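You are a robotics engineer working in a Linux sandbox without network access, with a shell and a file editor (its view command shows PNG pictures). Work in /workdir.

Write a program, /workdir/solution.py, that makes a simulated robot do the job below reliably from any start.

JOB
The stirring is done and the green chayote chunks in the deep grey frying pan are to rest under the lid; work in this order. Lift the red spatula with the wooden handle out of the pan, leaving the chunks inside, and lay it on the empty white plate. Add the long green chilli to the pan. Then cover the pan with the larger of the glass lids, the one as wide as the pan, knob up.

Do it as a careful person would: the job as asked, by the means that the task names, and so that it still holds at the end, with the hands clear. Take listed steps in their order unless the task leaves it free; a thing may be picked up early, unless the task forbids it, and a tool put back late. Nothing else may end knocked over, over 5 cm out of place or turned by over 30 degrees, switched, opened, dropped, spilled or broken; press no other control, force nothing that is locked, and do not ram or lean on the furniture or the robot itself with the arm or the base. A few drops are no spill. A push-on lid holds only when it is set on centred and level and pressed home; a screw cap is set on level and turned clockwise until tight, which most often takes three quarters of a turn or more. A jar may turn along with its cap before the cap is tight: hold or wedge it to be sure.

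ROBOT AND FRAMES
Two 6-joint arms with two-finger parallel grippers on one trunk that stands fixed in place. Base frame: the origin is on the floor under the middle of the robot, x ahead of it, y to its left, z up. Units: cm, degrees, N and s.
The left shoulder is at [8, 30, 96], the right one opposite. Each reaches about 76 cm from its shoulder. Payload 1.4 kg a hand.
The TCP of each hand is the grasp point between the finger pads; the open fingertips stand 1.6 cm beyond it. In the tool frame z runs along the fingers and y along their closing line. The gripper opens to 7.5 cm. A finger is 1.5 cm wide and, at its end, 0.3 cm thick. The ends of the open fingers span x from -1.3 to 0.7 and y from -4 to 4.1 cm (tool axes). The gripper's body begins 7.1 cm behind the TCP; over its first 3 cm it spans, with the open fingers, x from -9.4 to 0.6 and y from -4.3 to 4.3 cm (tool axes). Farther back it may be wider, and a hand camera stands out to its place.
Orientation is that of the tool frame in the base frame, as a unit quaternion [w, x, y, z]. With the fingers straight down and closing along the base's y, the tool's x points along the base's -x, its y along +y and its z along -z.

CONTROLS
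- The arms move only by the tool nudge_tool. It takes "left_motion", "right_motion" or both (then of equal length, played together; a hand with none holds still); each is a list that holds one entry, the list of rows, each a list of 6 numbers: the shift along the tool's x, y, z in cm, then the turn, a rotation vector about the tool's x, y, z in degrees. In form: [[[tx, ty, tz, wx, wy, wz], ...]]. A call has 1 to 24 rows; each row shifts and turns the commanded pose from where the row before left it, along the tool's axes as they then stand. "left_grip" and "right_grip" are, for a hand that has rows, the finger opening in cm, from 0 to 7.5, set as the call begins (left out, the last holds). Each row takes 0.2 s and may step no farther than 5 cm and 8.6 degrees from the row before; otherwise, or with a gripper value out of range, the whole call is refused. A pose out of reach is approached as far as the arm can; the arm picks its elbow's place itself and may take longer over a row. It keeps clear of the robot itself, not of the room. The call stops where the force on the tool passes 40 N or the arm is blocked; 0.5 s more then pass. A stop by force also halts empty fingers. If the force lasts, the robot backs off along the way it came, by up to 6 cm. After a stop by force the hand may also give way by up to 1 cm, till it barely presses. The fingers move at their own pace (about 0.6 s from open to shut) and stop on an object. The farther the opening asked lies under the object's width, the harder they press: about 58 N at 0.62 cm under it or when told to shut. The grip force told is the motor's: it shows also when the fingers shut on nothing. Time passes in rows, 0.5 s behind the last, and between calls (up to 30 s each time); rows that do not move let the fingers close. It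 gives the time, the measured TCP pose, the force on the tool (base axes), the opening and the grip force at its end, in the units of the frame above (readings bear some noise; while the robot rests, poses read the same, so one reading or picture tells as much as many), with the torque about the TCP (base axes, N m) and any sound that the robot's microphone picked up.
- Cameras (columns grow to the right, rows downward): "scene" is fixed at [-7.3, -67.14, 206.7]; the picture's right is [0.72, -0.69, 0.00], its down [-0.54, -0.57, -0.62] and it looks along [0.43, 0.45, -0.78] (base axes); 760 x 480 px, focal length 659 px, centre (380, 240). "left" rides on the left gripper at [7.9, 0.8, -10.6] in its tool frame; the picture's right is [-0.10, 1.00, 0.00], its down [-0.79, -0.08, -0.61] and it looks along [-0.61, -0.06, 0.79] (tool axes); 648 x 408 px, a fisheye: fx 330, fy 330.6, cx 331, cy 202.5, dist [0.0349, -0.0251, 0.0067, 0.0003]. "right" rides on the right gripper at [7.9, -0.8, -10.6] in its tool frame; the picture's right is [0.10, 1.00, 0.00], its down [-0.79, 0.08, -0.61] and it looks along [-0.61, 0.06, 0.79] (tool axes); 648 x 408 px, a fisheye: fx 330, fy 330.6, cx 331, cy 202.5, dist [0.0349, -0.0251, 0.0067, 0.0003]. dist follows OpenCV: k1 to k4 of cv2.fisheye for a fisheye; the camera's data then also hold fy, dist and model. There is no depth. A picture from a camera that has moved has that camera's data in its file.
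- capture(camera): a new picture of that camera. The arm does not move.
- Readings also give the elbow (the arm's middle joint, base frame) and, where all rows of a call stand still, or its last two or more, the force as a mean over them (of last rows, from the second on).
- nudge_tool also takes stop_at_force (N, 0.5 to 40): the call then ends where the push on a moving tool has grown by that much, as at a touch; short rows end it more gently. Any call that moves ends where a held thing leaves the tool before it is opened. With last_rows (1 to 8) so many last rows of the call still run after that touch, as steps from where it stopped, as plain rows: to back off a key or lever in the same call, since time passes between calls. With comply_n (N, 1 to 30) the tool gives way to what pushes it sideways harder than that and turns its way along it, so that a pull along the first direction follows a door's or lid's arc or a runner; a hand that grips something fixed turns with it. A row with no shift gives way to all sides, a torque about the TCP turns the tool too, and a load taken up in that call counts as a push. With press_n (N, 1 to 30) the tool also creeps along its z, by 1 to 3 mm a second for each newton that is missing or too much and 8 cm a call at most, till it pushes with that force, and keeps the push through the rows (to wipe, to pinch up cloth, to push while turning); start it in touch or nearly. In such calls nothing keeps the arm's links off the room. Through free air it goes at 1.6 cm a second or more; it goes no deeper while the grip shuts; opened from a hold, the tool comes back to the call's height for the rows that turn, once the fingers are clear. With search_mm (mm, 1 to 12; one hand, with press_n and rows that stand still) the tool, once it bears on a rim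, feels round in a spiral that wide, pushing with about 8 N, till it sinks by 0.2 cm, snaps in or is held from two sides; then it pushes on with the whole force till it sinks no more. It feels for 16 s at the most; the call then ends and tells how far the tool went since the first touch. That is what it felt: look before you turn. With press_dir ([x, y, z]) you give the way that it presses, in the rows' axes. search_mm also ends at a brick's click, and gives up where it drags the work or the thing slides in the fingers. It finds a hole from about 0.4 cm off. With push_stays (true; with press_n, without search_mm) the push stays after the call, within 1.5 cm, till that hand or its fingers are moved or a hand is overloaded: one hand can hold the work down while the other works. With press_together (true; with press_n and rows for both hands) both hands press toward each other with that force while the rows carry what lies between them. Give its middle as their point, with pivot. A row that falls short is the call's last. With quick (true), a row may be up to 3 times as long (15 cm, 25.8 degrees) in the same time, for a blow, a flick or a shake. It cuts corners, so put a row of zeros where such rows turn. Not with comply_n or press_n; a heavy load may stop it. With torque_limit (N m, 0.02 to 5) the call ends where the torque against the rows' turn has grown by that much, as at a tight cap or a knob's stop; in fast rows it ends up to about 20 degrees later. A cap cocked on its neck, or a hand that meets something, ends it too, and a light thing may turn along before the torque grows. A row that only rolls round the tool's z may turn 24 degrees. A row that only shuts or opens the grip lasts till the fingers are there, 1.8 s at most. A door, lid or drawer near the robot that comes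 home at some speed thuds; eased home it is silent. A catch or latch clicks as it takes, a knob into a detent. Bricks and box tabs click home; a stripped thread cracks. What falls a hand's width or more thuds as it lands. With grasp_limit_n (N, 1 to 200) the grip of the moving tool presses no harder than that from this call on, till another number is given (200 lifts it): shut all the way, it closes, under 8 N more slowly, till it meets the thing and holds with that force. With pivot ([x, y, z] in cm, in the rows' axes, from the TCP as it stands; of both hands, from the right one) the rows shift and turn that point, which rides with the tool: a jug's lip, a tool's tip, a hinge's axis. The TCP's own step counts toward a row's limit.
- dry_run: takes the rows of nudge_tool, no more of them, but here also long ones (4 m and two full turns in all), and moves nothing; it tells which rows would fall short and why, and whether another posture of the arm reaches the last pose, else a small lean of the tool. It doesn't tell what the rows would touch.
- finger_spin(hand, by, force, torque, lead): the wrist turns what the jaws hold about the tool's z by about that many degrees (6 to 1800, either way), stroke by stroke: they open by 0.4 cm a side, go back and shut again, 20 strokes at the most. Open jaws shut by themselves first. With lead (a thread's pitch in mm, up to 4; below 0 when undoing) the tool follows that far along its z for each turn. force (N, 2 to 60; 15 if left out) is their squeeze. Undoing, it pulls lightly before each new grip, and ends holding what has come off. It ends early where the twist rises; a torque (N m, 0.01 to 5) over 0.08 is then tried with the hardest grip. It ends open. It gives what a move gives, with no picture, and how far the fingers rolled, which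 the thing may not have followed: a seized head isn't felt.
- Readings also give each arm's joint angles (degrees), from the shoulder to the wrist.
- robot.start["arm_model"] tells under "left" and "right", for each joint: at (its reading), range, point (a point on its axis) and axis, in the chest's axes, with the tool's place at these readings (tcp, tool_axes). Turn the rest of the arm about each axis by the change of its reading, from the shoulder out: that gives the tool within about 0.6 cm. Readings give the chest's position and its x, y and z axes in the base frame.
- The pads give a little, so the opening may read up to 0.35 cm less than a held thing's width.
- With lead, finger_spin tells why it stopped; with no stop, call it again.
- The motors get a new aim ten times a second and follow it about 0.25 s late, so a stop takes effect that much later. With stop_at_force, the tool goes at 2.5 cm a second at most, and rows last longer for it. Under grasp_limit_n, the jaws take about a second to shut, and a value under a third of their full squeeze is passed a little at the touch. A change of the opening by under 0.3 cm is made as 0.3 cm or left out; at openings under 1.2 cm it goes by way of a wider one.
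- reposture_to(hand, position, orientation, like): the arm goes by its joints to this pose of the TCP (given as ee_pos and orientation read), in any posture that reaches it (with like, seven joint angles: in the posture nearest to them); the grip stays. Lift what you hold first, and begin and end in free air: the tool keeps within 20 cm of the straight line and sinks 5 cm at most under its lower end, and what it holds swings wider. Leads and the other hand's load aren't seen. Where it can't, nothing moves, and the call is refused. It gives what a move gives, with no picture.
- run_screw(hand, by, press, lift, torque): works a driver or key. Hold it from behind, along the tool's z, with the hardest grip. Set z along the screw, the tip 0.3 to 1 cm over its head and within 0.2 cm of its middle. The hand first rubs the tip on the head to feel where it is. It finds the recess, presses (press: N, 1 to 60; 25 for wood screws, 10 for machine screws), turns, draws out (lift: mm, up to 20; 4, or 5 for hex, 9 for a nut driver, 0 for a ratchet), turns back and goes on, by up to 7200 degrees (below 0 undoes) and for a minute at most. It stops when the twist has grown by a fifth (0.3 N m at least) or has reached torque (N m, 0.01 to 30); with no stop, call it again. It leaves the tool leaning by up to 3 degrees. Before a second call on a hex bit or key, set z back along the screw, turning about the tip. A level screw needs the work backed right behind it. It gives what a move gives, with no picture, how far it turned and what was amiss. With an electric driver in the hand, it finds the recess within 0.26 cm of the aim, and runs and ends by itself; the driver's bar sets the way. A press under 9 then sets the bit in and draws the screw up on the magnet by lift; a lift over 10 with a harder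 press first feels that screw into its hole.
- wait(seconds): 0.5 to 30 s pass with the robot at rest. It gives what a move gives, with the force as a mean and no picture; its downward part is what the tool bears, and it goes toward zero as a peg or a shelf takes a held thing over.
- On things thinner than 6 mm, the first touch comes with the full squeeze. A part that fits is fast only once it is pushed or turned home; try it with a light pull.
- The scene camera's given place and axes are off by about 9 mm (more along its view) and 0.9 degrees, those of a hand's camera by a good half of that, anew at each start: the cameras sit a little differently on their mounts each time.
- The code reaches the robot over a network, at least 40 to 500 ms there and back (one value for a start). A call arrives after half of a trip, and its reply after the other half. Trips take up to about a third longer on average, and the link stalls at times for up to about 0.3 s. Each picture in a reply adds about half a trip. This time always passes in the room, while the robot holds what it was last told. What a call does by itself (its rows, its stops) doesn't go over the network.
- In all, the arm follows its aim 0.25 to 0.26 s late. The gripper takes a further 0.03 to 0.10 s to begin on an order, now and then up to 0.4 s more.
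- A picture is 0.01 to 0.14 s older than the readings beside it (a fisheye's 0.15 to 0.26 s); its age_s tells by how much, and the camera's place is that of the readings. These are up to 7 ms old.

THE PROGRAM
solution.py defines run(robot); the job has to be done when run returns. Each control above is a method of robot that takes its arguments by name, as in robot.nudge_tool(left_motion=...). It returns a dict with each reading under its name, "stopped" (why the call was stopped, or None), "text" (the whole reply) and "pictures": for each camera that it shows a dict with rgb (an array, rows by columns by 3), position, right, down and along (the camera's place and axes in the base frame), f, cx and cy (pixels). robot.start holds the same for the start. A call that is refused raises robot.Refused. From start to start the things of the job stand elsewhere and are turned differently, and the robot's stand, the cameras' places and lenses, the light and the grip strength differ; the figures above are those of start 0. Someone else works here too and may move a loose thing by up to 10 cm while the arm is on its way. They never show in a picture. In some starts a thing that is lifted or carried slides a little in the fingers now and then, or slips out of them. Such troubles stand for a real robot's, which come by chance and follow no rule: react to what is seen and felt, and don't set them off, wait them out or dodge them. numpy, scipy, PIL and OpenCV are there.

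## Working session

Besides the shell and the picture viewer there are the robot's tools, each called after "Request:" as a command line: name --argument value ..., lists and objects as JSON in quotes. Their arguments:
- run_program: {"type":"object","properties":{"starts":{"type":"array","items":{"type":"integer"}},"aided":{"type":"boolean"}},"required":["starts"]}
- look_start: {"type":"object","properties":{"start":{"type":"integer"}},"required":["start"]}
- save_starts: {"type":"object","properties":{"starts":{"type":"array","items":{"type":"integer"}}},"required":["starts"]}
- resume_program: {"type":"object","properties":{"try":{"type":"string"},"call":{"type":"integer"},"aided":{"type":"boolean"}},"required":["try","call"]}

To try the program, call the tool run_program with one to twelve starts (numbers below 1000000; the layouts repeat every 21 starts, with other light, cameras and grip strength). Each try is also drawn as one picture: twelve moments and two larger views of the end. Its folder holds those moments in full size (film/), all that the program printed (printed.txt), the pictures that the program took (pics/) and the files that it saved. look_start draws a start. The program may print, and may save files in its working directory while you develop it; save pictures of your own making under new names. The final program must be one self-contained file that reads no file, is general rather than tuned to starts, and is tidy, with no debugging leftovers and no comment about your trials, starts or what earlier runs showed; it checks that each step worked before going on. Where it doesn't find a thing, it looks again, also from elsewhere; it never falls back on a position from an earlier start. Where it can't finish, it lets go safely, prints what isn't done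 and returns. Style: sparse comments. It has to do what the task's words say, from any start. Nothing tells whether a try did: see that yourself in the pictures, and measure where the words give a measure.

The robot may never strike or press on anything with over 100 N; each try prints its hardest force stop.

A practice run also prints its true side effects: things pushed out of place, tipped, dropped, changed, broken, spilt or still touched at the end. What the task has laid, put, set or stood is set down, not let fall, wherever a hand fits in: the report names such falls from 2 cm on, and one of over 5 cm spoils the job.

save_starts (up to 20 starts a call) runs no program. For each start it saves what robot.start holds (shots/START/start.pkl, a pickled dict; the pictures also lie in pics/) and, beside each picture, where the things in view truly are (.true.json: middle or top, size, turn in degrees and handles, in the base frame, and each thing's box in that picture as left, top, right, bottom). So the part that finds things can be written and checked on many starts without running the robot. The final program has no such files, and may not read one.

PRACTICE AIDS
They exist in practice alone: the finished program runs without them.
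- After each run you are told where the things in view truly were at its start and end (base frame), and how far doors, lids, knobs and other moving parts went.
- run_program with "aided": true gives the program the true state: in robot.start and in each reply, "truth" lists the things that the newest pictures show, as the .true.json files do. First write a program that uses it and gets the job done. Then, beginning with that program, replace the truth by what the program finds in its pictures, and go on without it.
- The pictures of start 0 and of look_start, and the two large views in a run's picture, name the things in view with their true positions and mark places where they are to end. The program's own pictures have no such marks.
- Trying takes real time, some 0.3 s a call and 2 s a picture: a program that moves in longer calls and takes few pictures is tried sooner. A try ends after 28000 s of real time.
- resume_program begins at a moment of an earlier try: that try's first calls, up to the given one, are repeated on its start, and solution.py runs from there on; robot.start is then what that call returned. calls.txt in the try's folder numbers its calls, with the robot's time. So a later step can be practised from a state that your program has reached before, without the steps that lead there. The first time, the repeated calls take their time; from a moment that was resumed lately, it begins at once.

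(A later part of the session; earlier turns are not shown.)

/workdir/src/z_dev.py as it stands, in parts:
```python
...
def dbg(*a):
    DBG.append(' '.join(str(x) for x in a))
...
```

Request:
run_program --starts '[17,18,19,22,25,26,29,37,45,62]' --aided true

```text
start 17: the program ran to its end; ended at 371 s after 205 calls; force stops 0; side effects: none; picture: runs/013_start17/film.png
truly, at the start (base frame, cm): red silicone spatula middle [47.9, 5.3, 97.0], turned -90.0 degrees; side plate middle [49.5, -42.8, 91.0], turned 41.0 degrees; chilli middle [45.0, -17.0, 91.1], turned 0.0 degrees; deep frying pan middle [55.7, 7.4, 95.1], turned 35.0 degrees; glass pan lid middle [49.0, 35.0, 93.7], turned -90.0 degrees; chayote chunk middle [43.0, 11.4, 92.1], turned 172.0 degrees; chayote chunk middle [41.9, 9.1, 92.3], turned 171.0 degrees; chayote chunk middle [40.5, 6.8, 91.9], turned 171.0 degrees; chayote chunk middle [47.1, 12.9, 92.0], turned 171.0 degrees; chayote chunk middle [45.2, 10.1, 92.4], turned 171.0 degrees; chayote chunk middle [37.7, 4.2, 92.0], turned 171.0 degrees; chayote chunk middle [39.1, 4.9, 92.1], turned 172.0 degrees; chayote chunk middle [43.8, 6.1, 92.2], turned 171.0 degrees; chayote chunk middle [41.8, 4.7, 91.8], turned 171.0 degrees; chayote chunk middle [37.3, 1.4, 92.0], turned 174.0 degrees; chayote chunk middle [40.7, 2.8, 92.1], turned 174.0 degrees
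truly, at the end (base frame, cm): red silicone spatula middle [52.0, -43.9, 92.6], turned 161.0 degrees; side plate middle [49.5, -42.8, 91.0], turned 41.0 degrees; chilli middle [46.1, 4.0, 93.0], turned 24.0 degrees; deep frying pan middle [55.8, 7.3, 95.1], turned 35.0 degrees; glass pan lid middle [48.0, 1.9, 101.2], turned -128.0 degrees; chayote chunk middle [43.1, 11.4, 92.0], turned 172.0 degrees; chayote chunk middle [42.0, 9.1, 92.2], turned 171.0 degrees; chayote chunk middle [47.2, 12.8, 91.9], turned 171.0 degrees; chayote chunk middle [41.9, -6.6, 92.1], turned 172.0 degrees; chayote chunk middle [40.6, 6.8, 91.9], turned 171.0 degrees; chayote chunk middle [45.2, 10.1, 92.3], turned 171.0 degrees; chayote chunk middle [39.1, 4.9, 92.1], turned 172.0 degrees; chayote chunk middle [37.7, 4.2, 91.9], turned 170.0 degrees; chayote chunk middle [46.6, -7.8, 92.2], turned 170.0 degrees; chayote chunk middle [40.6, -3.9, 91.7], turned 171.0 degrees; chayote chunk middle [38.2, -2.8, 92.4], turned 173.0 degrees
truly, parts that move: middle burner knob turns from 0 (shut) to 170 (open) degrees: 0 at the start, 0 to 0 on the way, 0 at the end; left burner knob turns from 0 (shut) to 170 (open) degrees: 0 at the start, 0 to 0 on the way, 0 at the end; right burner knob turns from 0 (shut) to 170 (open) degrees: 0 at the start, 0 to 0 on the way, 0 at the end; kitchen scale tare button slides from 0 (shut) to 2 (open) mm: -0 at the start, -0 to -0 on the way, -0 at the end
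Trying again: the fingers missed the lid
The spatula is on the plate, the chilli is in the pan and the lid is on.

start 18: the program ran to its end; ended at 342 s after 182 calls; force stops 0; side effects: none; picture: runs/013_start18/film.png
truly, at the start (base frame, cm): red silicone spatula middle [52.9, 10.3, 97.0], turned -90.0 degrees; side plate middle [52.0, -36.4, 91.0], turned 36.0 degrees; chilli middle [50.0, -12.0, 91.1], turned 0.0 degrees; deep frying pan middle [60.7, 12.4, 95.1], turned 35.0 degrees; glass pan lid middle [54.0, 40.0, 93.7], turned -90.0 degrees; chayote chunk middle [48.0, 16.4, 92.1], turned 172.0 degrees; chayote chunk middle [46.9, 14.1, 92.3], turned 171.0 degrees; chayote chunk middle [45.5, 11.8, 91.9], turned 171.0 degrees; chayote chunk middle [42.7, 9.2, 92.0], turned 171.0 degrees; chayote chunk middle [44.1, 9.9, 92.1], turned 172.0 degrees; chayote chunk middle [52.1, 17.9, 92.0], turned 171.0 degrees; chayote chunk middle [50.2, 15.1, 92.4], turned 171.0 degrees; chayote chunk middle [46.8, 9.7, 91.8], turned 171.0 degrees; chayote chunk middle [42.3, 6.4, 92.0], turned 174.0 degrees; chayote chunk middle [48.8, 11.1, 92.2], turned 171.0 degrees; chayote chunk middle [45.7, 7.8, 92.1], turned 174.0 degrees
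truly, at the end (base frame, cm): red silicone spatula middle [54.8, -37.9, 92.6], turned 151.0 degrees; side plate middle [52.0, -36.4, 91.0], turned 36.0 degrees; chilli middle [48.6, 3.8, 94.0], turned 32.0 degrees; deep frying pan middle [60.8, 12.3, 95.1], turned 35.0 degrees; glass pan lid middle [53.2, 6.8, 101.5], turned -125.0 degrees; chayote chunk middle [48.1, 16.4, 92.0], turned 172.0 degrees; chayote chunk middle [47.0, 14.1, 92.2], turned 171.0 degrees; chayote chunk middle [45.6, 11.8, 91.9], turned 171.0 degrees; chayote chunk middle [42.7, 9.2, 91.9], turned 170.0 degrees; chayote chunk middle [44.2, 9.9, 92.1], turned 172.0 degrees; chayote chunk middle [52.2, 17.8, 91.9], turned 171.0 degrees; chayote chunk middle [50.3, 15.1, 92.3], turned 171.0 degrees; chayote chunk middle [42.3, 6.5, 92.0], turned 174.0 degrees; chayote chunk middle [46.9, 9.6, 91.8], turned 171.0 degrees; chayote chunk middle [48.9, 11.1, 92.2], turned 171.0 degrees; chayote chunk middle [45.8, 7.8, 92.1], turned 174.0 degrees
truly, parts that move: middle burner knob turns from 0 (shut) to 170 (open) degrees: 0 at the start, 0 to 0 on the way, 0 at the end; left burner knob turns from 0 (shut) to 170 (open) degrees: 0 at the start, 0 to 0 on the way, 0 at the end; right burner knob turns from 0 (shut) to 170 (open) degrees: 0 at the start, 0 to 0 on the way, 0 at the end; kitchen scale tare button slides from 0 (shut) to 2 (open) mm: -0 at the start, -0 to -0 on the way, -0 at the end
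The spatula is on the plate, the chilli is in the pan and the lid is on.

start 19: the program ran to its end; ended at 366 s after 214 calls; force stops 0; side effects: none; picture: runs/013_start19/film.png
truly, at the start (base frame, cm): red silicone spatula middle [52.9, 10.3, 97.0], turned -90.0 degrees; side plate middle [57.5, -32.0, 91.0], turned -79.0 degrees; chilli middle [50.0, -12.0, 91.1], turned 0.0 degrees; deep frying pan middle [60.7, 12.4, 95.1], turned 35.0 degrees; glass pan lid middle [54.0, 40.0, 93.7], turned -90.0 degrees; chayote chunk middle [48.0, 16.4, 92.1], turned 172.0 degrees; chayote chunk middle [46.9, 14.1, 92.3], turned 171.0 degrees; chayote chunk middle [45.5, 11.8, 91.9], turned 171.0 degrees; chayote chunk middle [42.7, 9.2, 92.0], turned 171.0 degrees; chayote chunk middle [44.1, 9.9, 92.1], turned 172.0 degrees; chayote chunk middle [52.1, 17.9, 92.0], turned 171.0 degrees; chayote chunk middle [50.2, 15.1, 92.4], turned 171.0 degrees; chayote chunk middle [46.8, 9.7, 91.8], turned 171.0 degrees; chayote chunk middle [42.3, 6.4, 92.0], turned 174.0 degrees; chayote chunk middle [48.8, 11.1, 92.2], turned 171.0 degrees; chayote chunk middle [45.7, 7.8, 92.1], turned 174.0 degrees
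truly, at the end (base frame, cm): red silicone spatula middle [59.9, -31.5, 92.6], turned -176.0 degrees; side plate middle [57.5, -32.0, 91.0], turned -79.0 degrees; chilli middle [48.4, 3.9, 93.9], turned -6.0 degrees; deep frying pan middle [60.8, 12.3, 95.1], turned 35.0 degrees; glass pan lid middle [52.8, 6.7, 101.6], turned -130.0 degrees; chayote chunk middle [48.0, 16.4, 92.0], turned 172.0 degrees; chayote chunk middle [46.9, 14.1, 92.2], turned 171.0 degrees; chayote chunk middle [45.6, 11.8, 91.9], turned 171.0 degrees; chayote chunk middle [42.7, 9.2, 91.9], turned 171.0 degrees; chayote chunk middle [44.1, 9.9, 92.1], turned 172.0 degrees; chayote chunk middle [52.2, 17.8, 91.9], turned 171.0 degrees; chayote chunk middle [50.2, 15.1, 92.3], turned 171.0 degrees; chayote chunk middle [42.3, 6.4, 92.0], turned 174.0 degrees; chayote chunk middle [46.9, 9.6, 91.8], turned 171.0 degrees; chayote chunk middle [48.8, 11.1, 92.2], turned 171.0 degrees; chayote chunk middle [45.8, 7.8, 92.1], turned 174.0 degrees
truly, parts that move: middle burner knob turns from 0 (shut) to 170 (open) degrees: 0 at the start, 0 to 0 on the way, 0 at the end; left burner knob turns from 0 (shut) to 170 (open) degrees: 0 at the start, 0 to 0 on the way, 0 at the end; right burner knob turns from 0 (shut) to 170 (open) degrees: 0 at the start, 0 to 0 on the way, 0 at the end; kitchen scale tare button slides from 0 (shut) to 2 (open) mm: -0 at the start, -0 to -0 on the way, -0 at the end
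Trying again: stopped in row 4 (left hand): the held thing left the tool; the commanded pose is now the measured one
The spatula is on the plate, the chilli is in the pan and the lid is on.

start 22: the program ran to its end; ended at 433 s after 252 calls; force stops 0; side effects: none; picture: runs/013_start22/film.png
truly, at the start (base frame, cm): red silicone spatula middle [47.9, 5.3, 97.0], turned -90.0 degrees; side plate middle [46.8, -42.3, 91.0], turned -72.0 degrees; chilli middle [45.0, -17.0, 91.1], turned 0.0 degrees; deep frying pan middle [55.7, 7.4, 95.1], turned 35.0 degrees; glass pan lid middle [49.0, 35.0, 93.7], turned -90.0 degrees; chayote chunk middle [43.0, 11.4, 92.1], turned 172.0 degrees; chayote chunk middle [41.9, 9.1, 92.3], turned 171.0 degrees; chayote chunk middle [47.1, 12.9, 92.0], turned 171.0 degrees; chayote chunk middle [40.5, 6.8, 91.9], turned 171.0 degrees; chayote chunk middle [45.2, 10.1, 92.4], turned 171.0 degrees; chayote chunk middle [39.1, 4.9, 92.1], turned 172.0 degrees; chayote chunk middle [37.7, 4.2, 92.0], turned 171.0 degrees; chayote chunk middle [43.8, 6.1, 92.2], turned 171.0 degrees; chayote chunk middle [41.8, 4.7, 91.8], turned 171.0 degrees; chayote chunk middle [37.3, 1.4, 92.0], turned 174.0 degrees; chayote chunk middle [40.7, 2.8, 92.1], turned 174.0 degrees
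truly, at the end (base frame, cm): red silicone spatula middle [48.3, -44.2, 92.6], turned 130.0 degrees; side plate middle [46.8, -42.3, 91.0], turned -72.0 degrees; chilli middle [44.0, -1.4, 94.2], turned 37.0 degrees; deep frying pan middle [55.8, 7.3, 95.1], turned 35.0 degrees; glass pan lid middle [48.0, 1.9, 101.2], turned -134.0 degrees; chayote chunk middle [43.1, 11.4, 92.0], turned 172.0 degrees; chayote chunk middle [42.0, 9.1, 92.2], turned 171.0 degrees; chayote chunk middle [47.2, 12.8, 91.9], turned 171.0 degrees; chayote chunk middle [45.2, 10.1, 92.3], turned 171.0 degrees; chayote chunk middle [40.6, 6.8, 91.9], turned 171.0 degrees; chayote chunk middle [41.9, -6.6, 92.1], turned 172.0 degrees; chayote chunk middle [39.1, 4.9, 92.1], turned 172.0 degrees; chayote chunk middle [37.7, 4.2, 91.9], turned 170.0 degrees; chayote chunk middle [49.4, 11.9, 91.9], turned 172.0 degrees; chayote chunk middle [43.8, 6.1, 92.2], turned 171.0 degrees; chayote chunk middle [46.6, -7.8, 92.2], turned 170.0 degrees
truly, parts that move: middle burner knob turns from 0 (shut) to 170 (open) degrees: 0 at the start, 0 to 0 on the way, 0 at the end; left burner knob turns from 0 (shut) to 170 (open) degrees: 0 at the start, 0 to 0 on the way, 0 at the end; right burner knob turns from 0 (shut) to 170 (open) degrees: 0 at the start, 0 to 0 on the way, 0 at the end; kitchen scale tare button slides from 0 (shut) to 2 (open) mm: -0 at the start, -0 to -0 on the way, -0 at the end
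Trying again: stopped in row 9 (left hand): the held thing left the tool; the commanded pose is now the measured one
Trying again: the fingers did not get to the lid
Trying again: stopped in row 5 (left hand): the held thing left the tool; the commanded pose is now the measured one
The spatula is on the plate, the chilli is in the pan and the lid is on.

start 25: the program ran to its end; ended at 342 s after 180 calls; force stops 0; side effects: none; picture: runs/013_start25/film.png
truly, at the start (base frame, cm): red silicone spatula middle [52.9, 5.3, 97.0], turned -90.0 degrees; side plate middle [54.7, -35.7, 91.0], turned -68.0 degrees; chilli middle [50.0, -17.0, 91.1], turned 0.0 degrees; deep frying pan middle [60.7, 7.4, 95.1], turned 35.0 degrees; glass pan lid middle [54.0, 35.0, 93.7], turned -90.0 degrees; chayote chunk middle [48.0, 11.4, 92.1], turned 172.0 degrees; chayote chunk middle [46.9, 9.1, 92.3], turned 171.0 degrees; chayote chunk middle [52.1, 12.9, 92.0], turned 171.0 degrees; chayote chunk middle [45.5, 6.8, 91.9], turned 171.0 degrees; chayote chunk middle [50.2, 10.1, 92.4], turned 171.0 degrees; chayote chunk middle [42.7, 4.2, 92.0], turned 171.0 degrees; chayote chunk middle [44.1, 4.9, 92.1], turned 172.0 degrees; chayote chunk middle [46.9, -6.6, 92.1], turned 172.0 degrees; chayote chunk middle [50.0, 7.2, 91.5], turned 171.0 degrees; chayote chunk middle [45.5, -3.9, 91.7], turned 171.0 degrees; chayote chunk middle [48.8, 6.1, 92.2], turned 171.0 degrees
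truly, at the end (base frame, cm): red silicone spatula middle [57.7, -36.8, 92.6], turned 160.0 degrees; side plate middle [54.7, -35.7, 91.0], turned -68.0 degrees; chilli middle [48.7, -0.8, 94.4], turned 31.0 degrees; deep frying pan middle [60.8, 7.3, 95.1], turned 35.0 degrees; glass pan lid middle [53.5, 1.8, 101.6], turned -127.0 degrees; chayote chunk middle [48.1, 11.2, 92.0], turned 172.0 degrees; chayote chunk middle [47.0, 9.0, 92.2], turned 171.0 degrees; chayote chunk middle [46.9, -6.6, 92.1], turned 172.0 degrees; chayote chunk middle [45.6, 6.7, 91.9], turned 171.0 degrees; chayote chunk middle [52.2, 12.7, 91.8], turned 171.0 degrees; chayote chunk middle [42.8, 4.1, 91.9], turned 171.0 degrees; chayote chunk middle [44.2, 4.9, 92.1], turned 173.0 degrees; chayote chunk middle [50.2, 9.9, 92.3], turned 170.0 degrees; chayote chunk middle [43.3, -2.9, 92.4], turned 173.0 degrees; chayote chunk middle [45.6, -4.0, 91.7], turned 171.0 degrees; chayote chunk middle [51.6, -7.8, 92.2], turned 168.0 degrees
truly, parts that move: middle burner knob turns from 0 (shut) to 170 (open) degrees: 0 at the start, 0 to 0 on the way, 0 at the end; left burner knob turns from 0 (shut) to 170 (open) degrees: 0 at the start, 0 to 0 on the way, 0 at the end; right burner knob turns from 0 (shut) to 170 (open) degrees: 0 at the start, 0 to 0 on the way, 0 at the end; kitchen scale tare button slides from 0 (shut) to 2 (open) mm: -0 at the start, -0 to -0 on the way, -0 at the end
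The spatula is on the plate, the chilli is in the pan and the lid is on.

start 26: the program ran to its end; ended at 352 s after 181 calls; force stops 0; side effects: none; picture: runs/013_start26/film.png
truly, at the start (base frame, cm): red silicone spatula middle [57.9, 5.3, 97.0], turned -90.0 degrees; side plate middle [59.0, -36.7, 91.0], turned 0.0 degrees; chilli middle [55.0, -17.0, 91.1], turned 0.0 degrees; deep frying pan middle [65.7, 7.4, 95.1], turned 35.0 degrees; glass pan lid middle [59.0, 35.0, 93.7], turned -90.0 degrees; chayote chunk middle [53.0, 11.4, 92.1], turned 172.0 degrees; chayote chunk middle [57.1, 12.9, 92.0], turned 171.0 degrees; chayote chunk middle [51.9, 9.1, 92.3], turned 171.0 degrees; chayote chunk middle [55.2, 10.1, 92.4], turned 171.0 degrees; chayote chunk middle [50.5, 6.8, 91.9], turned 171.0 degrees; chayote chunk middle [51.9, -6.6, 92.1], turned 172.0 degrees; chayote chunk middle [49.1, 4.9, 92.1], turned 172.0 degrees; chayote chunk middle [59.3, 11.9, 91.9], turned 172.0 degrees; chayote chunk middle [47.7, 4.2, 92.0], turned 171.0 degrees; chayote chunk middle [55.0, 7.2, 91.5], turned 171.0 degrees; chayote chunk middle [53.8, 6.1, 92.2], turned 171.0 degrees
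truly, at the end (base frame, cm): red silicone spatula middle [61.6, -36.5, 92.6], turned -178.0 degrees; side plate middle [59.0, -36.7, 91.0], turned 0.0 degrees; chilli middle [53.3, 0.3, 94.4], turned -13.0 degrees; deep frying pan middle [65.8, 7.3, 95.1], turned 35.0 degrees; glass pan lid middle [57.9, 2.0, 101.5], turned -124.0 degrees; chayote chunk middle [53.1, 11.4, 92.0], turned 172.0 degrees; chayote chunk middle [52.0, 9.1, 92.2], turned 171.0 degrees; chayote chunk middle [50.6, 6.8, 91.9], turned 171.0 degrees; chayote chunk middle [47.7, 4.2, 91.9], turned 170.0 degrees; chayote chunk middle [49.1, 4.9, 92.1], turned 172.0 degrees; chayote chunk middle [57.2, 12.8, 91.9], turned 171.0 degrees; chayote chunk middle [55.2, 10.1, 92.3], turned 171.0 degrees; chayote chunk middle [47.3, 1.5, 92.0], turned 174.0 degrees; chayote chunk middle [51.9, -6.6, 92.1], turned 172.0 degrees
truly, parts that move: middle burner knob turns from 0 (shut) to 170 (open) degrees: 0 at the start, 0 to 0 on the way, 0 at the end; left burner knob turns from 0 (shut) to 170 (open) degrees: 0 at the start, 0 to 0 on the way, 0 at the end; right burner knob turns from 0 (shut) to 170 (open) degrees: 0 at the start, 0 to 0 on the way, 0 at the end; kitchen scale tare button slides from 0 (shut) to 2 (open) mm: -0 at the start, -0 to -0 on the way, -0 at the end
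The spatula is on the plate, the chilli is in the pan and the lid is on.

start 29: the program ran to its end; ended at 337 s after 179 calls; force stops 0; side effects: none; picture: runs/013_start29/film.png
truly, at the start (base frame, cm): red silicone spatula middle [52.9, 10.3, 97.0], turned -90.0 degrees; side plate middle [50.3, -33.3, 91.0], turned -159.0 degrees; chilli middle [50.0, -12.0, 91.1], turned 0.0 degrees; deep frying pan middle [60.7, 12.4, 95.1], turned 35.0 degrees; glass pan lid middle [54.0, 40.0, 93.7], turned -90.0 degrees; chayote chunk middle [48.0, 16.4, 92.1], turned 172.0 degrees; chayote chunk middle [46.9, 14.1, 92.3], turned 171.0 degrees; chayote chunk middle [45.5, 11.8, 91.9], turned 171.0 degrees; chayote chunk middle [42.7, 9.2, 92.0], turned 171.0 degrees; chayote chunk middle [44.1, 9.9, 92.1], turned 172.0 degrees; chayote chunk middle [52.1, 17.9, 92.0], turned 171.0 degrees; chayote chunk middle [50.2, 15.1, 92.4], turned 171.0 degrees; chayote chunk middle [46.8, 9.7, 91.8], turned 171.0 degrees; chayote chunk middle [42.3, 6.4, 92.0], turned 174.0 degrees; chayote chunk middle [48.8, 11.1, 92.2], turned 171.0 degrees; chayote chunk middle [45.7, 7.8, 92.1], turned 174.0 degrees
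truly, at the end (base frame, cm): red silicone spatula middle [53.0, -34.0, 92.6], turned 164.0 degrees; side plate middle [50.3, -33.3, 91.0], turned -159.0 degrees; chilli middle [48.4, 2.4, 94.1], turned 101.0 degrees; deep frying pan middle [60.8, 12.3, 95.1], turned 35.0 degrees; glass pan lid middle [53.0, 7.1, 101.5], turned -128.0 degrees; chayote chunk middle [48.1, 16.4, 92.0], turned 172.0 degrees; chayote chunk middle [47.0, 14.1, 92.2], turned 171.0 degrees; chayote chunk middle [45.6, 11.8, 91.9], turned 171.0 degrees; chayote chunk middle [42.7, 9.2, 91.9], turned 170.0 degrees; chayote chunk middle [44.1, 9.9, 92.1], turned 172.0 degrees; chayote chunk middle [52.2, 17.8, 91.9], turned 171.0 degrees; chayote chunk middle [50.2, 15.1, 92.3], turned 171.0 degrees; chayote chunk middle [42.3, 6.4, 92.0], turned 174.0 degrees; chayote chunk middle [46.9, 9.6, 91.8], turned 171.0 degrees; chayote chunk middle [48.8, 11.1, 92.2], turned 171.0 degrees; chayote chunk middle [45.8, 7.8, 92.1], turned 174.0 degrees
truly, parts that move: middle burner knob turns from 0 (shut) to 170 (open) degrees: 0 at the start, 0 to 0 on the way, 0 at the end; left burner knob turns from 0 (shut) to 170 (open) degrees: 0 at the start, 0 to 0 on the way, 0 at the end; kitchen scale tare button slides from 0 (shut) to 2 (open) mm: -0 at the start, -0 to -0 on the way, -0 at the end
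The spatula is on the plate, the chilli is in the pan and the lid is on.

start 37: the program ran to its end; ended at 330 s after 180 calls; force stops 0; side effects: none; picture: runs/013_start37/film.png
truly, at the start (base frame, cm): red silicone spatula middle [47.9, 5.3, 97.0], turned -90.0 degrees; side plate middle [47.3, -42.3, 91.0], turned 114.0 degrees; chilli middle [45.0, -17.0, 91.1], turned 0.0 degrees; deep frying pan middle [55.7, 7.4, 95.1], turned 35.0 degrees; glass pan lid middle [49.0, 35.0, 93.7], turned -90.0 degrees; chayote chunk middle [43.0, 11.4, 92.1], turned 172.0 degrees; chayote chunk middle [41.9, 9.1, 92.3], turned 171.0 degrees; chayote chunk middle [47.1, 12.9, 92.0], turned 171.0 degrees; chayote chunk middle [40.5, 6.8, 91.9], turned 171.0 degrees; chayote chunk middle [45.2, 10.1, 92.4], turned 171.0 degrees; chayote chunk middle [39.1, 4.9, 92.1], turned 172.0 degrees; chayote chunk middle [37.7, 4.2, 92.0], turned 171.0 degrees; chayote chunk middle [43.8, 6.1, 92.2], turned 171.0 degrees; chayote chunk middle [49.3, 11.9, 91.9], turned 172.0 degrees; chayote chunk middle [41.8, 4.7, 91.8], turned 171.0 degrees; chayote chunk middle [37.3, 1.4, 92.0], turned 174.0 degrees
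truly, at the end (base frame, cm): red silicone spatula middle [49.2, -44.7, 92.6], turned 131.0 degrees; side plate middle [47.3, -42.3, 91.0], turned 114.0 degrees; chilli middle [43.9, -1.4, 94.2], turned 39.0 degrees; deep frying pan middle [55.8, 7.3, 95.1], turned 35.0 degrees; glass pan lid middle [48.0, 1.9, 101.2], turned -130.0 degrees; chayote chunk middle [43.1, 11.4, 92.0], turned 172.0 degrees; chayote chunk middle [42.0, 9.1, 92.2], turned 171.0 degrees; chayote chunk middle [47.2, 12.8, 91.9], turned 171.0 degrees; chayote chunk middle [40.6, 6.8, 91.9], turned 171.0 degrees; chayote chunk middle [45.2, 10.1, 92.3], turned 171.0 degrees; chayote chunk middle [39.1, 4.9, 92.1], turned 172.0 degrees; chayote chunk middle [37.7, 4.2, 91.9], turned 171.0 degrees; chayote chunk middle [49.4, 11.9, 91.9], turned 172.0 degrees; chayote chunk middle [43.8, 6.1, 92.2], turned 171.0 degrees; chayote chunk middle [41.9, -6.6, 92.1], turned 172.0 degrees; chayote chunk middle [41.9, 4.6, 91.8], turned 171.0 degrees
truly, parts that move: middle burner knob turns from 0 (shut) to 170 (open) degrees: 0 at the start, 0 to 0 on the way, 0 at the end; left burner knob turns from 0 (shut) to 170 (open) degrees: 0 at the start, 0 to 0 on the way, 0 at the end; right burner knob turns from 0 (shut) to 170 (open) degrees: 0 at the start, 0 to 0 on the way, 0 at the end; kitchen scale tare button slides from 0 (shut) to 2 (open) mm: -0 at the start, -0 to -0 on the way, -0 at the end
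The spatula is on the plate, the chilli is in the pan and the lid is on.

start 45: the program ran to its end; ended at 309 s after 179 calls; force stops 0; side effects: none; picture: runs/013_start45/film.png
truly, at the start (base frame, cm): red silicone spatula middle [57.9, 0.3, 97.0], turned -90.0 degrees; side plate middle [57.1, -40.2, 91.0], turned 37.0 degrees; chilli middle [55.0, -22.0, 91.1], turned 0.0 degrees; deep frying pan middle [65.7, 2.4, 95.1], turned 35.0 degrees; glass pan lid middle [59.0, 30.0, 93.7], turned -90.0 degrees; chayote chunk middle [51.9, -11.6, 92.1], turned 172.0 degrees; chayote chunk middle [48.2, -7.8, 92.4], turned 173.0 degrees; chayote chunk middle [54.0, -8.9, 91.7], turned 173.0 degrees; chayote chunk middle [53.3, -7.0, 91.7], turned 171.0 degrees; chayote chunk middle [50.8, -4.8, 91.7], turned 172.0 degrees; chayote chunk middle [53.0, 6.4, 92.1], turned 172.0 degrees; chayote chunk middle [47.3, -3.6, 92.0], turned 174.0 degrees; chayote chunk middle [57.1, 7.9, 92.0], turned 171.0 degrees; chayote chunk middle [62.1, -12.5, 92.4], turned 173.0 degrees; chayote chunk middle [51.9, 4.1, 92.3], turned 171.0 degrees; chayote chunk middle [55.5, -5.4, 91.9], turned 171.0 degrees
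truly, at the end (base frame, cm): red silicone spatula middle [58.6, -37.9, 92.6], turned -128.0 degrees; side plate middle [57.1, -40.2, 91.0], turned 37.0 degrees; chilli middle [52.8, -3.9, 93.0], turned 7.0 degrees; deep frying pan middle [65.8, 2.3, 95.1], turned 35.0 degrees; glass pan lid middle [58.0, -3.0, 101.2], turned -122.0 degrees; chayote chunk middle [51.9, -11.6, 92.1], turned 172.0 degrees; chayote chunk middle [48.2, -7.8, 92.4], turned 173.0 degrees; chayote chunk middle [50.5, -8.9, 91.7], turned 171.0 degrees
truly, parts that move: middle burner knob turns from 0 (shut) to 170 (open) degrees: 0 at the start, 0 to 0 on the way, 0 at the end; left burner knob turns from 0 (shut) to 170 (open) degrees: 0 at the start, 0 to 0 on the way, 0 at the end; right burner knob turns from 0 (shut) to 170 (open) degrees: 0 at the start, 0 to 0 on the way, 0 at the end; kitchen scale tare button slides from 0 (shut) to 2 (open) mm: -0 at the start, -0 to -0 on the way, -0 at the end
The spatula is on the plate, the chilli is in the pan and the lid is on.

start 62: the program ran to its end; ended at 387 s after 181 calls; force stops 0; side effects: none; picture: runs/013_start62/film.png
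truly, at the start (base frame, cm): red silicone spatula middle [57.9, 10.3, 97.0], turned -90.0 degrees; side plate middle [58.9, -29.3, 91.0], turned 16.0 degrees; chilli middle [55.0, -12.0, 91.1], turned 0.0 degrees; deep frying pan middle [65.7, 12.4, 95.1], turned 35.0 degrees; glass pan lid middle [59.0, 40.0, 93.7], turned -90.0 degrees; chayote chunk middle [53.0, 16.4, 92.1], turned 172.0 degrees; chayote chunk middle [51.9, 14.1, 92.3], turned 171.0 degrees; chayote chunk middle [50.5, 11.8, 91.9], turned 171.0 degrees; chayote chunk middle [57.1, 17.9, 92.0], turned 171.0 degrees; chayote chunk middle [55.2, 15.1, 92.4], turned 171.0 degrees; chayote chunk middle [47.7, 9.2, 92.0], turned 171.0 degrees; chayote chunk middle [49.1, 9.9, 92.1], turned 172.0 degrees; chayote chunk middle [53.8, 11.1, 92.2], turned 171.0 degrees; chayote chunk middle [51.8, 9.7, 91.8], turned 171.0 degrees; chayote chunk middle [59.3, 16.9, 91.9], turned 172.0 degrees; chayote chunk middle [47.3, 6.4, 92.0], turned 174.0 degrees
truly, at the end (base frame, cm): red silicone spatula middle [58.5, -26.8, 92.6], turned -115.0 degrees; side plate middle [58.9, -29.3, 91.0], turned 16.0 degrees; chilli middle [52.7, 2.8, 94.0], turned 89.0 degrees; deep frying pan middle [65.8, 12.3, 95.1], turned 35.0 degrees; glass pan lid middle [58.0, 7.0, 101.2], turned -121.0 degrees; chayote chunk middle [53.1, 16.4, 92.0], turned 172.0 degrees; chayote chunk middle [47.7, 9.2, 91.9], turned 170.0 degrees; chayote chunk middle [52.0, 14.1, 92.2], turned 171.0 degrees; chayote chunk middle [50.6, 11.8, 91.9], turned 171.0 degrees; chayote chunk middle [49.1, 9.9, 92.1], turned 172.0 degrees; chayote chunk middle [47.3, 6.4, 92.0], turned 174.0 degrees; chayote chunk middle [57.2, 17.8, 91.9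], turned 171.0 degrees; chayote chunk middle [55.2, 15.1, 92.3], turned 171.0 degrees; chayote chunk middle [51.9, 9.6, 91.8], turned 171.0 degrees; chayote chunk middle [53.8, 11.1, 92.2], turned 171.0 degrees; chayote chunk middle [50.8, 7.8, 92.1], turned 174.0 degrees
truly, parts that move: middle burner knob turns from 0 (shut) to 170 (open) degrees: 0 at the start, 0 to 0 on the way, 0 at the end; left burner knob turns from 0 (shut) to 170 (open) degrees: 0 at the start, 0 to 0 on the way, 0 at the end; right burner knob turns from 0 (shut) to 170 (open) degrees: 0 at the start, 0 to 0 on the way, 0 at the end; kitchen scale tare button slides from 0 (shut) to 2 (open) mm: -0 at the start, -0 to -0 on the way, -0 at the end
The spatula is on the plate, the chilli is in the pan and the lid is on.
```

```bash
cd /workdir; cat > dev/sh.sh <<'EOF'
#!/bin/sh
# run tag from to
awk -v t="$2" 'index($0,t){c++} c>=1' /workdir/runs/$1/dbg.txt | sed 's/  */ /g; s/ sag.*//; s/; the commanded pose is now the measured one//; s/ t[0-9]*\.[0-9] / /' | grep -v -E "capture [a-z]* $" | cut -c1-${5:-170} | sed -n "$3,$4p"
EOF
chmod +x dev/sh.sh; dev/sh.sh 013_start17 '> move_lid' 5 22; echo; dev/sh.sh 013_start19 '> move_lid' 5 36;  echo; dev/sh.sh 013_start22 '> move_lid' 5 112 | grep -v -E "g 7\.[45][0-9]* 0 $"
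```

```text
FIND lid lll [49.62 35.24 89.88 0. 0. ] score 0.43 err [ 0.62 0.24 -0.12 0. 0. ]
CHOOSE lid [49.25 35.2 95.78] ylr [ 7. 36. 0.] [-5. 14. 98. 33. 93. -0.]
 #150 l24 [48.3, 34.89, 102.67] F [0 0 1] g 7.5 0 
 #151 l1 [48.57, 35.04, 102.66] F [-7 -1 -4] g 7.5 0 
SHOWN lid True [ 0.12 -0.19] 0.64
 #154 l3 [48.13, 34.86, 98.58] F [4 0 2] g 7.5 0 | lid [47.8, 32.2, 93.7] y-90 t0 z90.0
 #155 l4 [49.74, 34.85, 97.03] F [2 0 4] g 7.5 0 
 #156 l3 [49.86, 34.81, 96.78] F [0 0 3] g 7.5 0 
 #157 l3 [49.95, 34.77, 96.55] F [-1 0 4] g 7.5 0 
 #158 l2 [49.97, 34.64, 96.26] F [ 1 -2 2] g 7.5 0 
REACH_FOR lid [50.17 34.91 96.44] [ 0.92 -0.29 0.66]
> take lid
 #159 l7 [50.37, 33.42, 96.45] F [ 0 -4 3] g 0.0 42 | lid [47.3, 33.0, 93.7] y-89 t0 z90.0
> let_go
 #160 l8 [50.47, 33.41, 96.53] F [-3 -1 -1] g 0.0 41 
 #161 l5 [50.48, 33.43, 96.54] F [-1 -1 0] g 2.2 0 
EXC take Mishap('the fingers missed the lid')
EXC move_lid Mishap('the fingers missed the lid')

FIND lid lll [54.06 40.18 90.19 0. 0. ] score 0.47 err [0.06 0.18 0.19 0. 0. ]
CHOOSE lid [53.69 40.1 96.1 ] ylr [12. 36. 0.] [-12. 22. 86. 33. 90. 2.]
 #149 l24 [53.55, 40.07, 103.94] F [-8 -2 -4] g 7.5 0 | lid [54.6, 42.9, 93.7] y-90 t0 z90.0
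SHOWN lid False [ 0.25 -1.5 ] 0.31
 #152 l19 [46.68, 36.73, 118.83] F [2 1 0] g 7.5 0 
 #155 l7 [44.61, 46.39, 115.39] F [-2 -2 -2] g 7.5 0 
 #158 l12 [47.89, 27.53, 112.87] F [-2 3 0] g 7.5 0 
FIND lid lll [54.68 43.18 90.07 0. 0. ] score 0.48 err [0.08 0.28 0.07 0. 0. ]
CHOOSE lid [54.32 43.08 95.98] ylr [15. 36. 0.] [-15. 25. 82. 34. 90. 1.]
 #161 l24 [54.03, 42.98, 103.91] F [-2 -2 0] g 7.5 0 | chayote [79.0, 27.1, 95.2] y-150 t0 z92.2
SHOWN lid True [0.44 0. ] 0.6
 #164 l3 [53.36, 42.96, 99.26] F [7 2 3] g 7.5 0 
 #165 l4 [54.37, 43.13, 97.52] F [5 2 3] g 7.5 0 
 #166 l1 [54.3, 43.21, 97.1] F [0 0 2] g 7.5 0 
 #167 l1 [54.34, 43.12, 96.79] F [1 1 1] g 7.5 0 
REACH_FOR lid [54.36 43.06 95.97] [ 0.04 -0.02 -0.01]
> take lid
 #168 l7 [54.32, 43.17, 96.74] F [-4 -1 0] g 4.46 60 
 #169 l8 [54.42, 43.05, 96.98] F [ 2 0 -5] g 4.46 60 
 #170 l4 [55.93, 43.5, 101.12] F [2 1 1] g 0.0 46 stopped in row 4 (left hand): the held thing left the tool | lid [54.3, 42.9, 93.7] y-89 t0 z90.0 | chayote [85.0, 39.0,
EXC carry Mishap('stopped in row 4 (left hand): the held thing left the tool')
EXC move_lid Mishap('stopped in row 4 (left hand): the held thing left the tool')
> recover
> let_go
 #171 l1 [55.92, 43.5, 101.12] F [2 1 2] g 0.0 46 
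 #172 l5 [55.91, 43.51, 101.11] F [-1 0 -1] g 2.21 0 
 #173 l3 [55.84, 43.52, 104.49] F [-7 -2 -4] g 2.21 0 
 #174 l11 [27.5, 33.0, 117.97] F [2 1 3] g 7.45 0 
> move_lid
 #175 l18 [45.84, 39.15, 118.53] F [1 0 3] g 7.45 0 
 #178 l7 [46.57, 49.38, 115.14] F [-8 -5 -9] g 7.45 0 
 #181 l12 [50.55, 30.48, 112.6] F [-2 2 0] g 7.45 0 

FIND lid lll [48.88 35. 90.12 0. 0. ] score 0.46 err [-0.12 -0. 0.12 0. 0. ]
CHOOSE lid [48.57 34.96 96.04] ylr [ 7. 34. 0.] [-8. 12. 99. 33. 86. 2.]
SHOWN lid True [0.25 0.12] 0.62
REACH_FOR lid [48.58 34.93 96.18] [ 0.01 -0.03 0.13]
> take lid
 #161 l7 [48.74, 35.08, 96.73] F [-3 0 0] g 4.5 57 
 #162 l7 [48.83, 35.05, 96.91] F [-2 -1 -5] g 4.5 56 
 #163 l4 [48.66, 34.92, 98.21] F [ -4 -1 -10] g 4.5 57 | lid [48.8, 34.9, 95.0] y-90 t1 z91.0
CARRY [-0.08 -0.06 -0.41]
 #164 l9 [50.14, 35.22, 110.42] F [0 1 0] g 0.0 43 stopped in row 9 (left hand): the held thing left the tool | lid [48.8, 34.8, 93.7] y-91 t0 z90.0 | chayote [74.0, 22.1
EXC carry Mishap('stopped in row 9 (left hand): the held thing left the tool')
EXC move_lid Mishap('stopped in row 9 (left hand): the held thing left the tool')
> recover
> let_go
 #165 l1 [50.14, 35.22, 110.43] F [0 0 0] g 0.0 43 
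 #166 l5 [50.14, 35.21, 110.43] F [0 0 0] g 2.2 0 
> move_lid
FIND lid lll [48.74 34.89 90.06 0. 0. ] score 0.43 err [-0.06 0.09 0.06 0. 0. ]
CHOOSE lid [48.43 34.86 95.98] ylr [ 7. 34. 0.] [ -8. 12. 100. 33. 86. 2.]
SHOWN lid True [0.25 0. ] 0.63
 #181 l3 [47.58, 35.08, 99.42] F [5 1 5] g 7.5 0 | lid [47.6, 37.6, 93.7] y-91 t0 z90.0
EXC reach_for Mishap('the fingers did not get to the lid')
EXC move_lid Mishap('the fingers did not get to the lid')
> recover
 #186 l5 [47.05, 34.2, 100.42] F [-6 0 -4] g 7.5 0 | lid [46.6, 37.0, 93.7] y-91 t0 z90.0
> move_lid
FIND lid lll [46.55 37.01 90.06 0. 0. ] score 0.42 err [-0.05 0.01 0.06 0. 0. ]
CHOOSE lid [46.24 36.96 95.98] ylr [10. 34. 0.] [-12. 8. 104. 32. 86. 2.]
SHOWN lid True [0.25 0.06] 0.61
REACH_FOR lid [46.28 36.94 95.99] [ 0.04 -0.02 0. ]
> take lid
 #205 l7 [46.51, 37.1, 96.46] F [-2 0 2] g 4.45 57 
 #206 l7 [46.56, 37.14, 96.58] F [-2 -1 -7] g 4.45 57 
 #207 l4 [46.32, 36.98, 97.85] F [ -2 -1 -10] g 4.45 57 | lid [46.3, 36.9, 94.9] y-91 t1 z90.9
CARRY [-0.15 -0.03 -0.69]
 #208 l10 [48.12, 37.4, 105.38] F [ 0 1 -1] g 0.0 41 stopped in row 5 (left hand): the held thing left the tool | lid [46.2, 36.9, 93.7] y-91 t0 z90.0
EXC carry Mishap('stopped in row 5 (left hand): the held thing left the tool')
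EXC move_lid Mishap('stopped in row 5 (left hand): the held thing left the tool')
> recover
> let_go
 #209 l1 [48.12, 37.4, 105.38] F [ 0 -1 0] g 0.0 41 
 #210 l5 [48.12, 37.39, 105.38] F [ 0 0 -1] g 2.2 0 
> move_lid
FIND lid lll [46. 36.86 90.12 0. 0. ] score 0.48 err [-0.2 -0.04 0.12 0. 0. ]
CHOOSE lid [45.69 36.81 96.04] ylr [10. 34. 0.] [-12. 7. 106. 32. 86. 2.]
SHOWN lid True [0.38 0.06] 0.6
REACH_FOR lid [45.67 36.79 96.2 ] [-0.02 -0.02 0.16]
> take lid
 #228 l7 [45.86, 36.93, 96.66] F [0 0 2] g 4.5 58 
 #229 l7 [45.95, 36.94, 96.81] F [-1 0 -6] g 4.5 57 
 #230 l4 [45.75, 36.82, 98.38] F [-5 0 -9] g 4.5 56 | lid [45.9, 36.8, 95.3] y-91 t1 z91.2
CARRY [-0.16 -0.03 -0.22]
 #231 l9 [45.84, 36.83, 107.61] F [ 2 1 -5] g 4.5 57 | lid [46.1, 36.8, 104.5] y-91 t1 z100.6
CARRY [ 0.01 -0. 0.07]
 #232 l19 [47.41, 1.86, 107.45] F [-12 8 -15] g 4.5 57 | lid [48.1, 1.9, 104.2] y-134 t1 z100.2
CARRY [ 0.04 -0.01 -0.17]
PAN_HAS_MOVED False [48.19 1.81 90.06 36. 0. ]
> lower
 #234 l5 [47.51, 1.86, 105.7] F [ 7 -4 -2] g 4.5 57 | lid [48.1, 1.9, 102.3] y-134 t3 z97.9
 #235 l4 [47.5, 1.86, 105.38] F [ 8 -5 -2] g 4.5 57 | lid [48.1, 1.9, 102.0] y-134 t2 z97.7
 #236 l3 [47.4, 1.89, 105.23] F [ 8 -5 -2] g 4.5 57 
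 #237 l3 [47.4, 1.8, 104.84] F [ 3 -2 -4] g 4.5 57 | lid [48.0, 1.8, 101.5] y-134 t1 z97.4
 #238 l5 [47.38, 1.85, 104.7] F [ 7 -4 0] g 4.5 58 | chilli [44.0, -1.4, 94.2] y37 t5 z92.5 | lid [48.0, 1.8, 101.3] y-134 t1 z97.4
> let_go
 #239 l8 [47.26, 1.91, 104.39] F [-2 3 -5] g 4.5 57 | lid [48.0, 1.9, 101.3] y-134 t0 z97.5
 #240 l5 [47.3, 1.89, 104.52] F [-3 3 -4] g 6.71 0 
> lid_on_pan
 #241 l4 [47.17, 2.02, 108.82] F [-10 6 -7] g 6.71 0 
FIND lid lll [48.5 1.75 97.63 0. 0. ] score 0.35 err [ 0.5 -0.15 0.03 0. 0. ]
PAN_HAS_MOVED False [48.19 1.81 90.06 36. 0. ]
```

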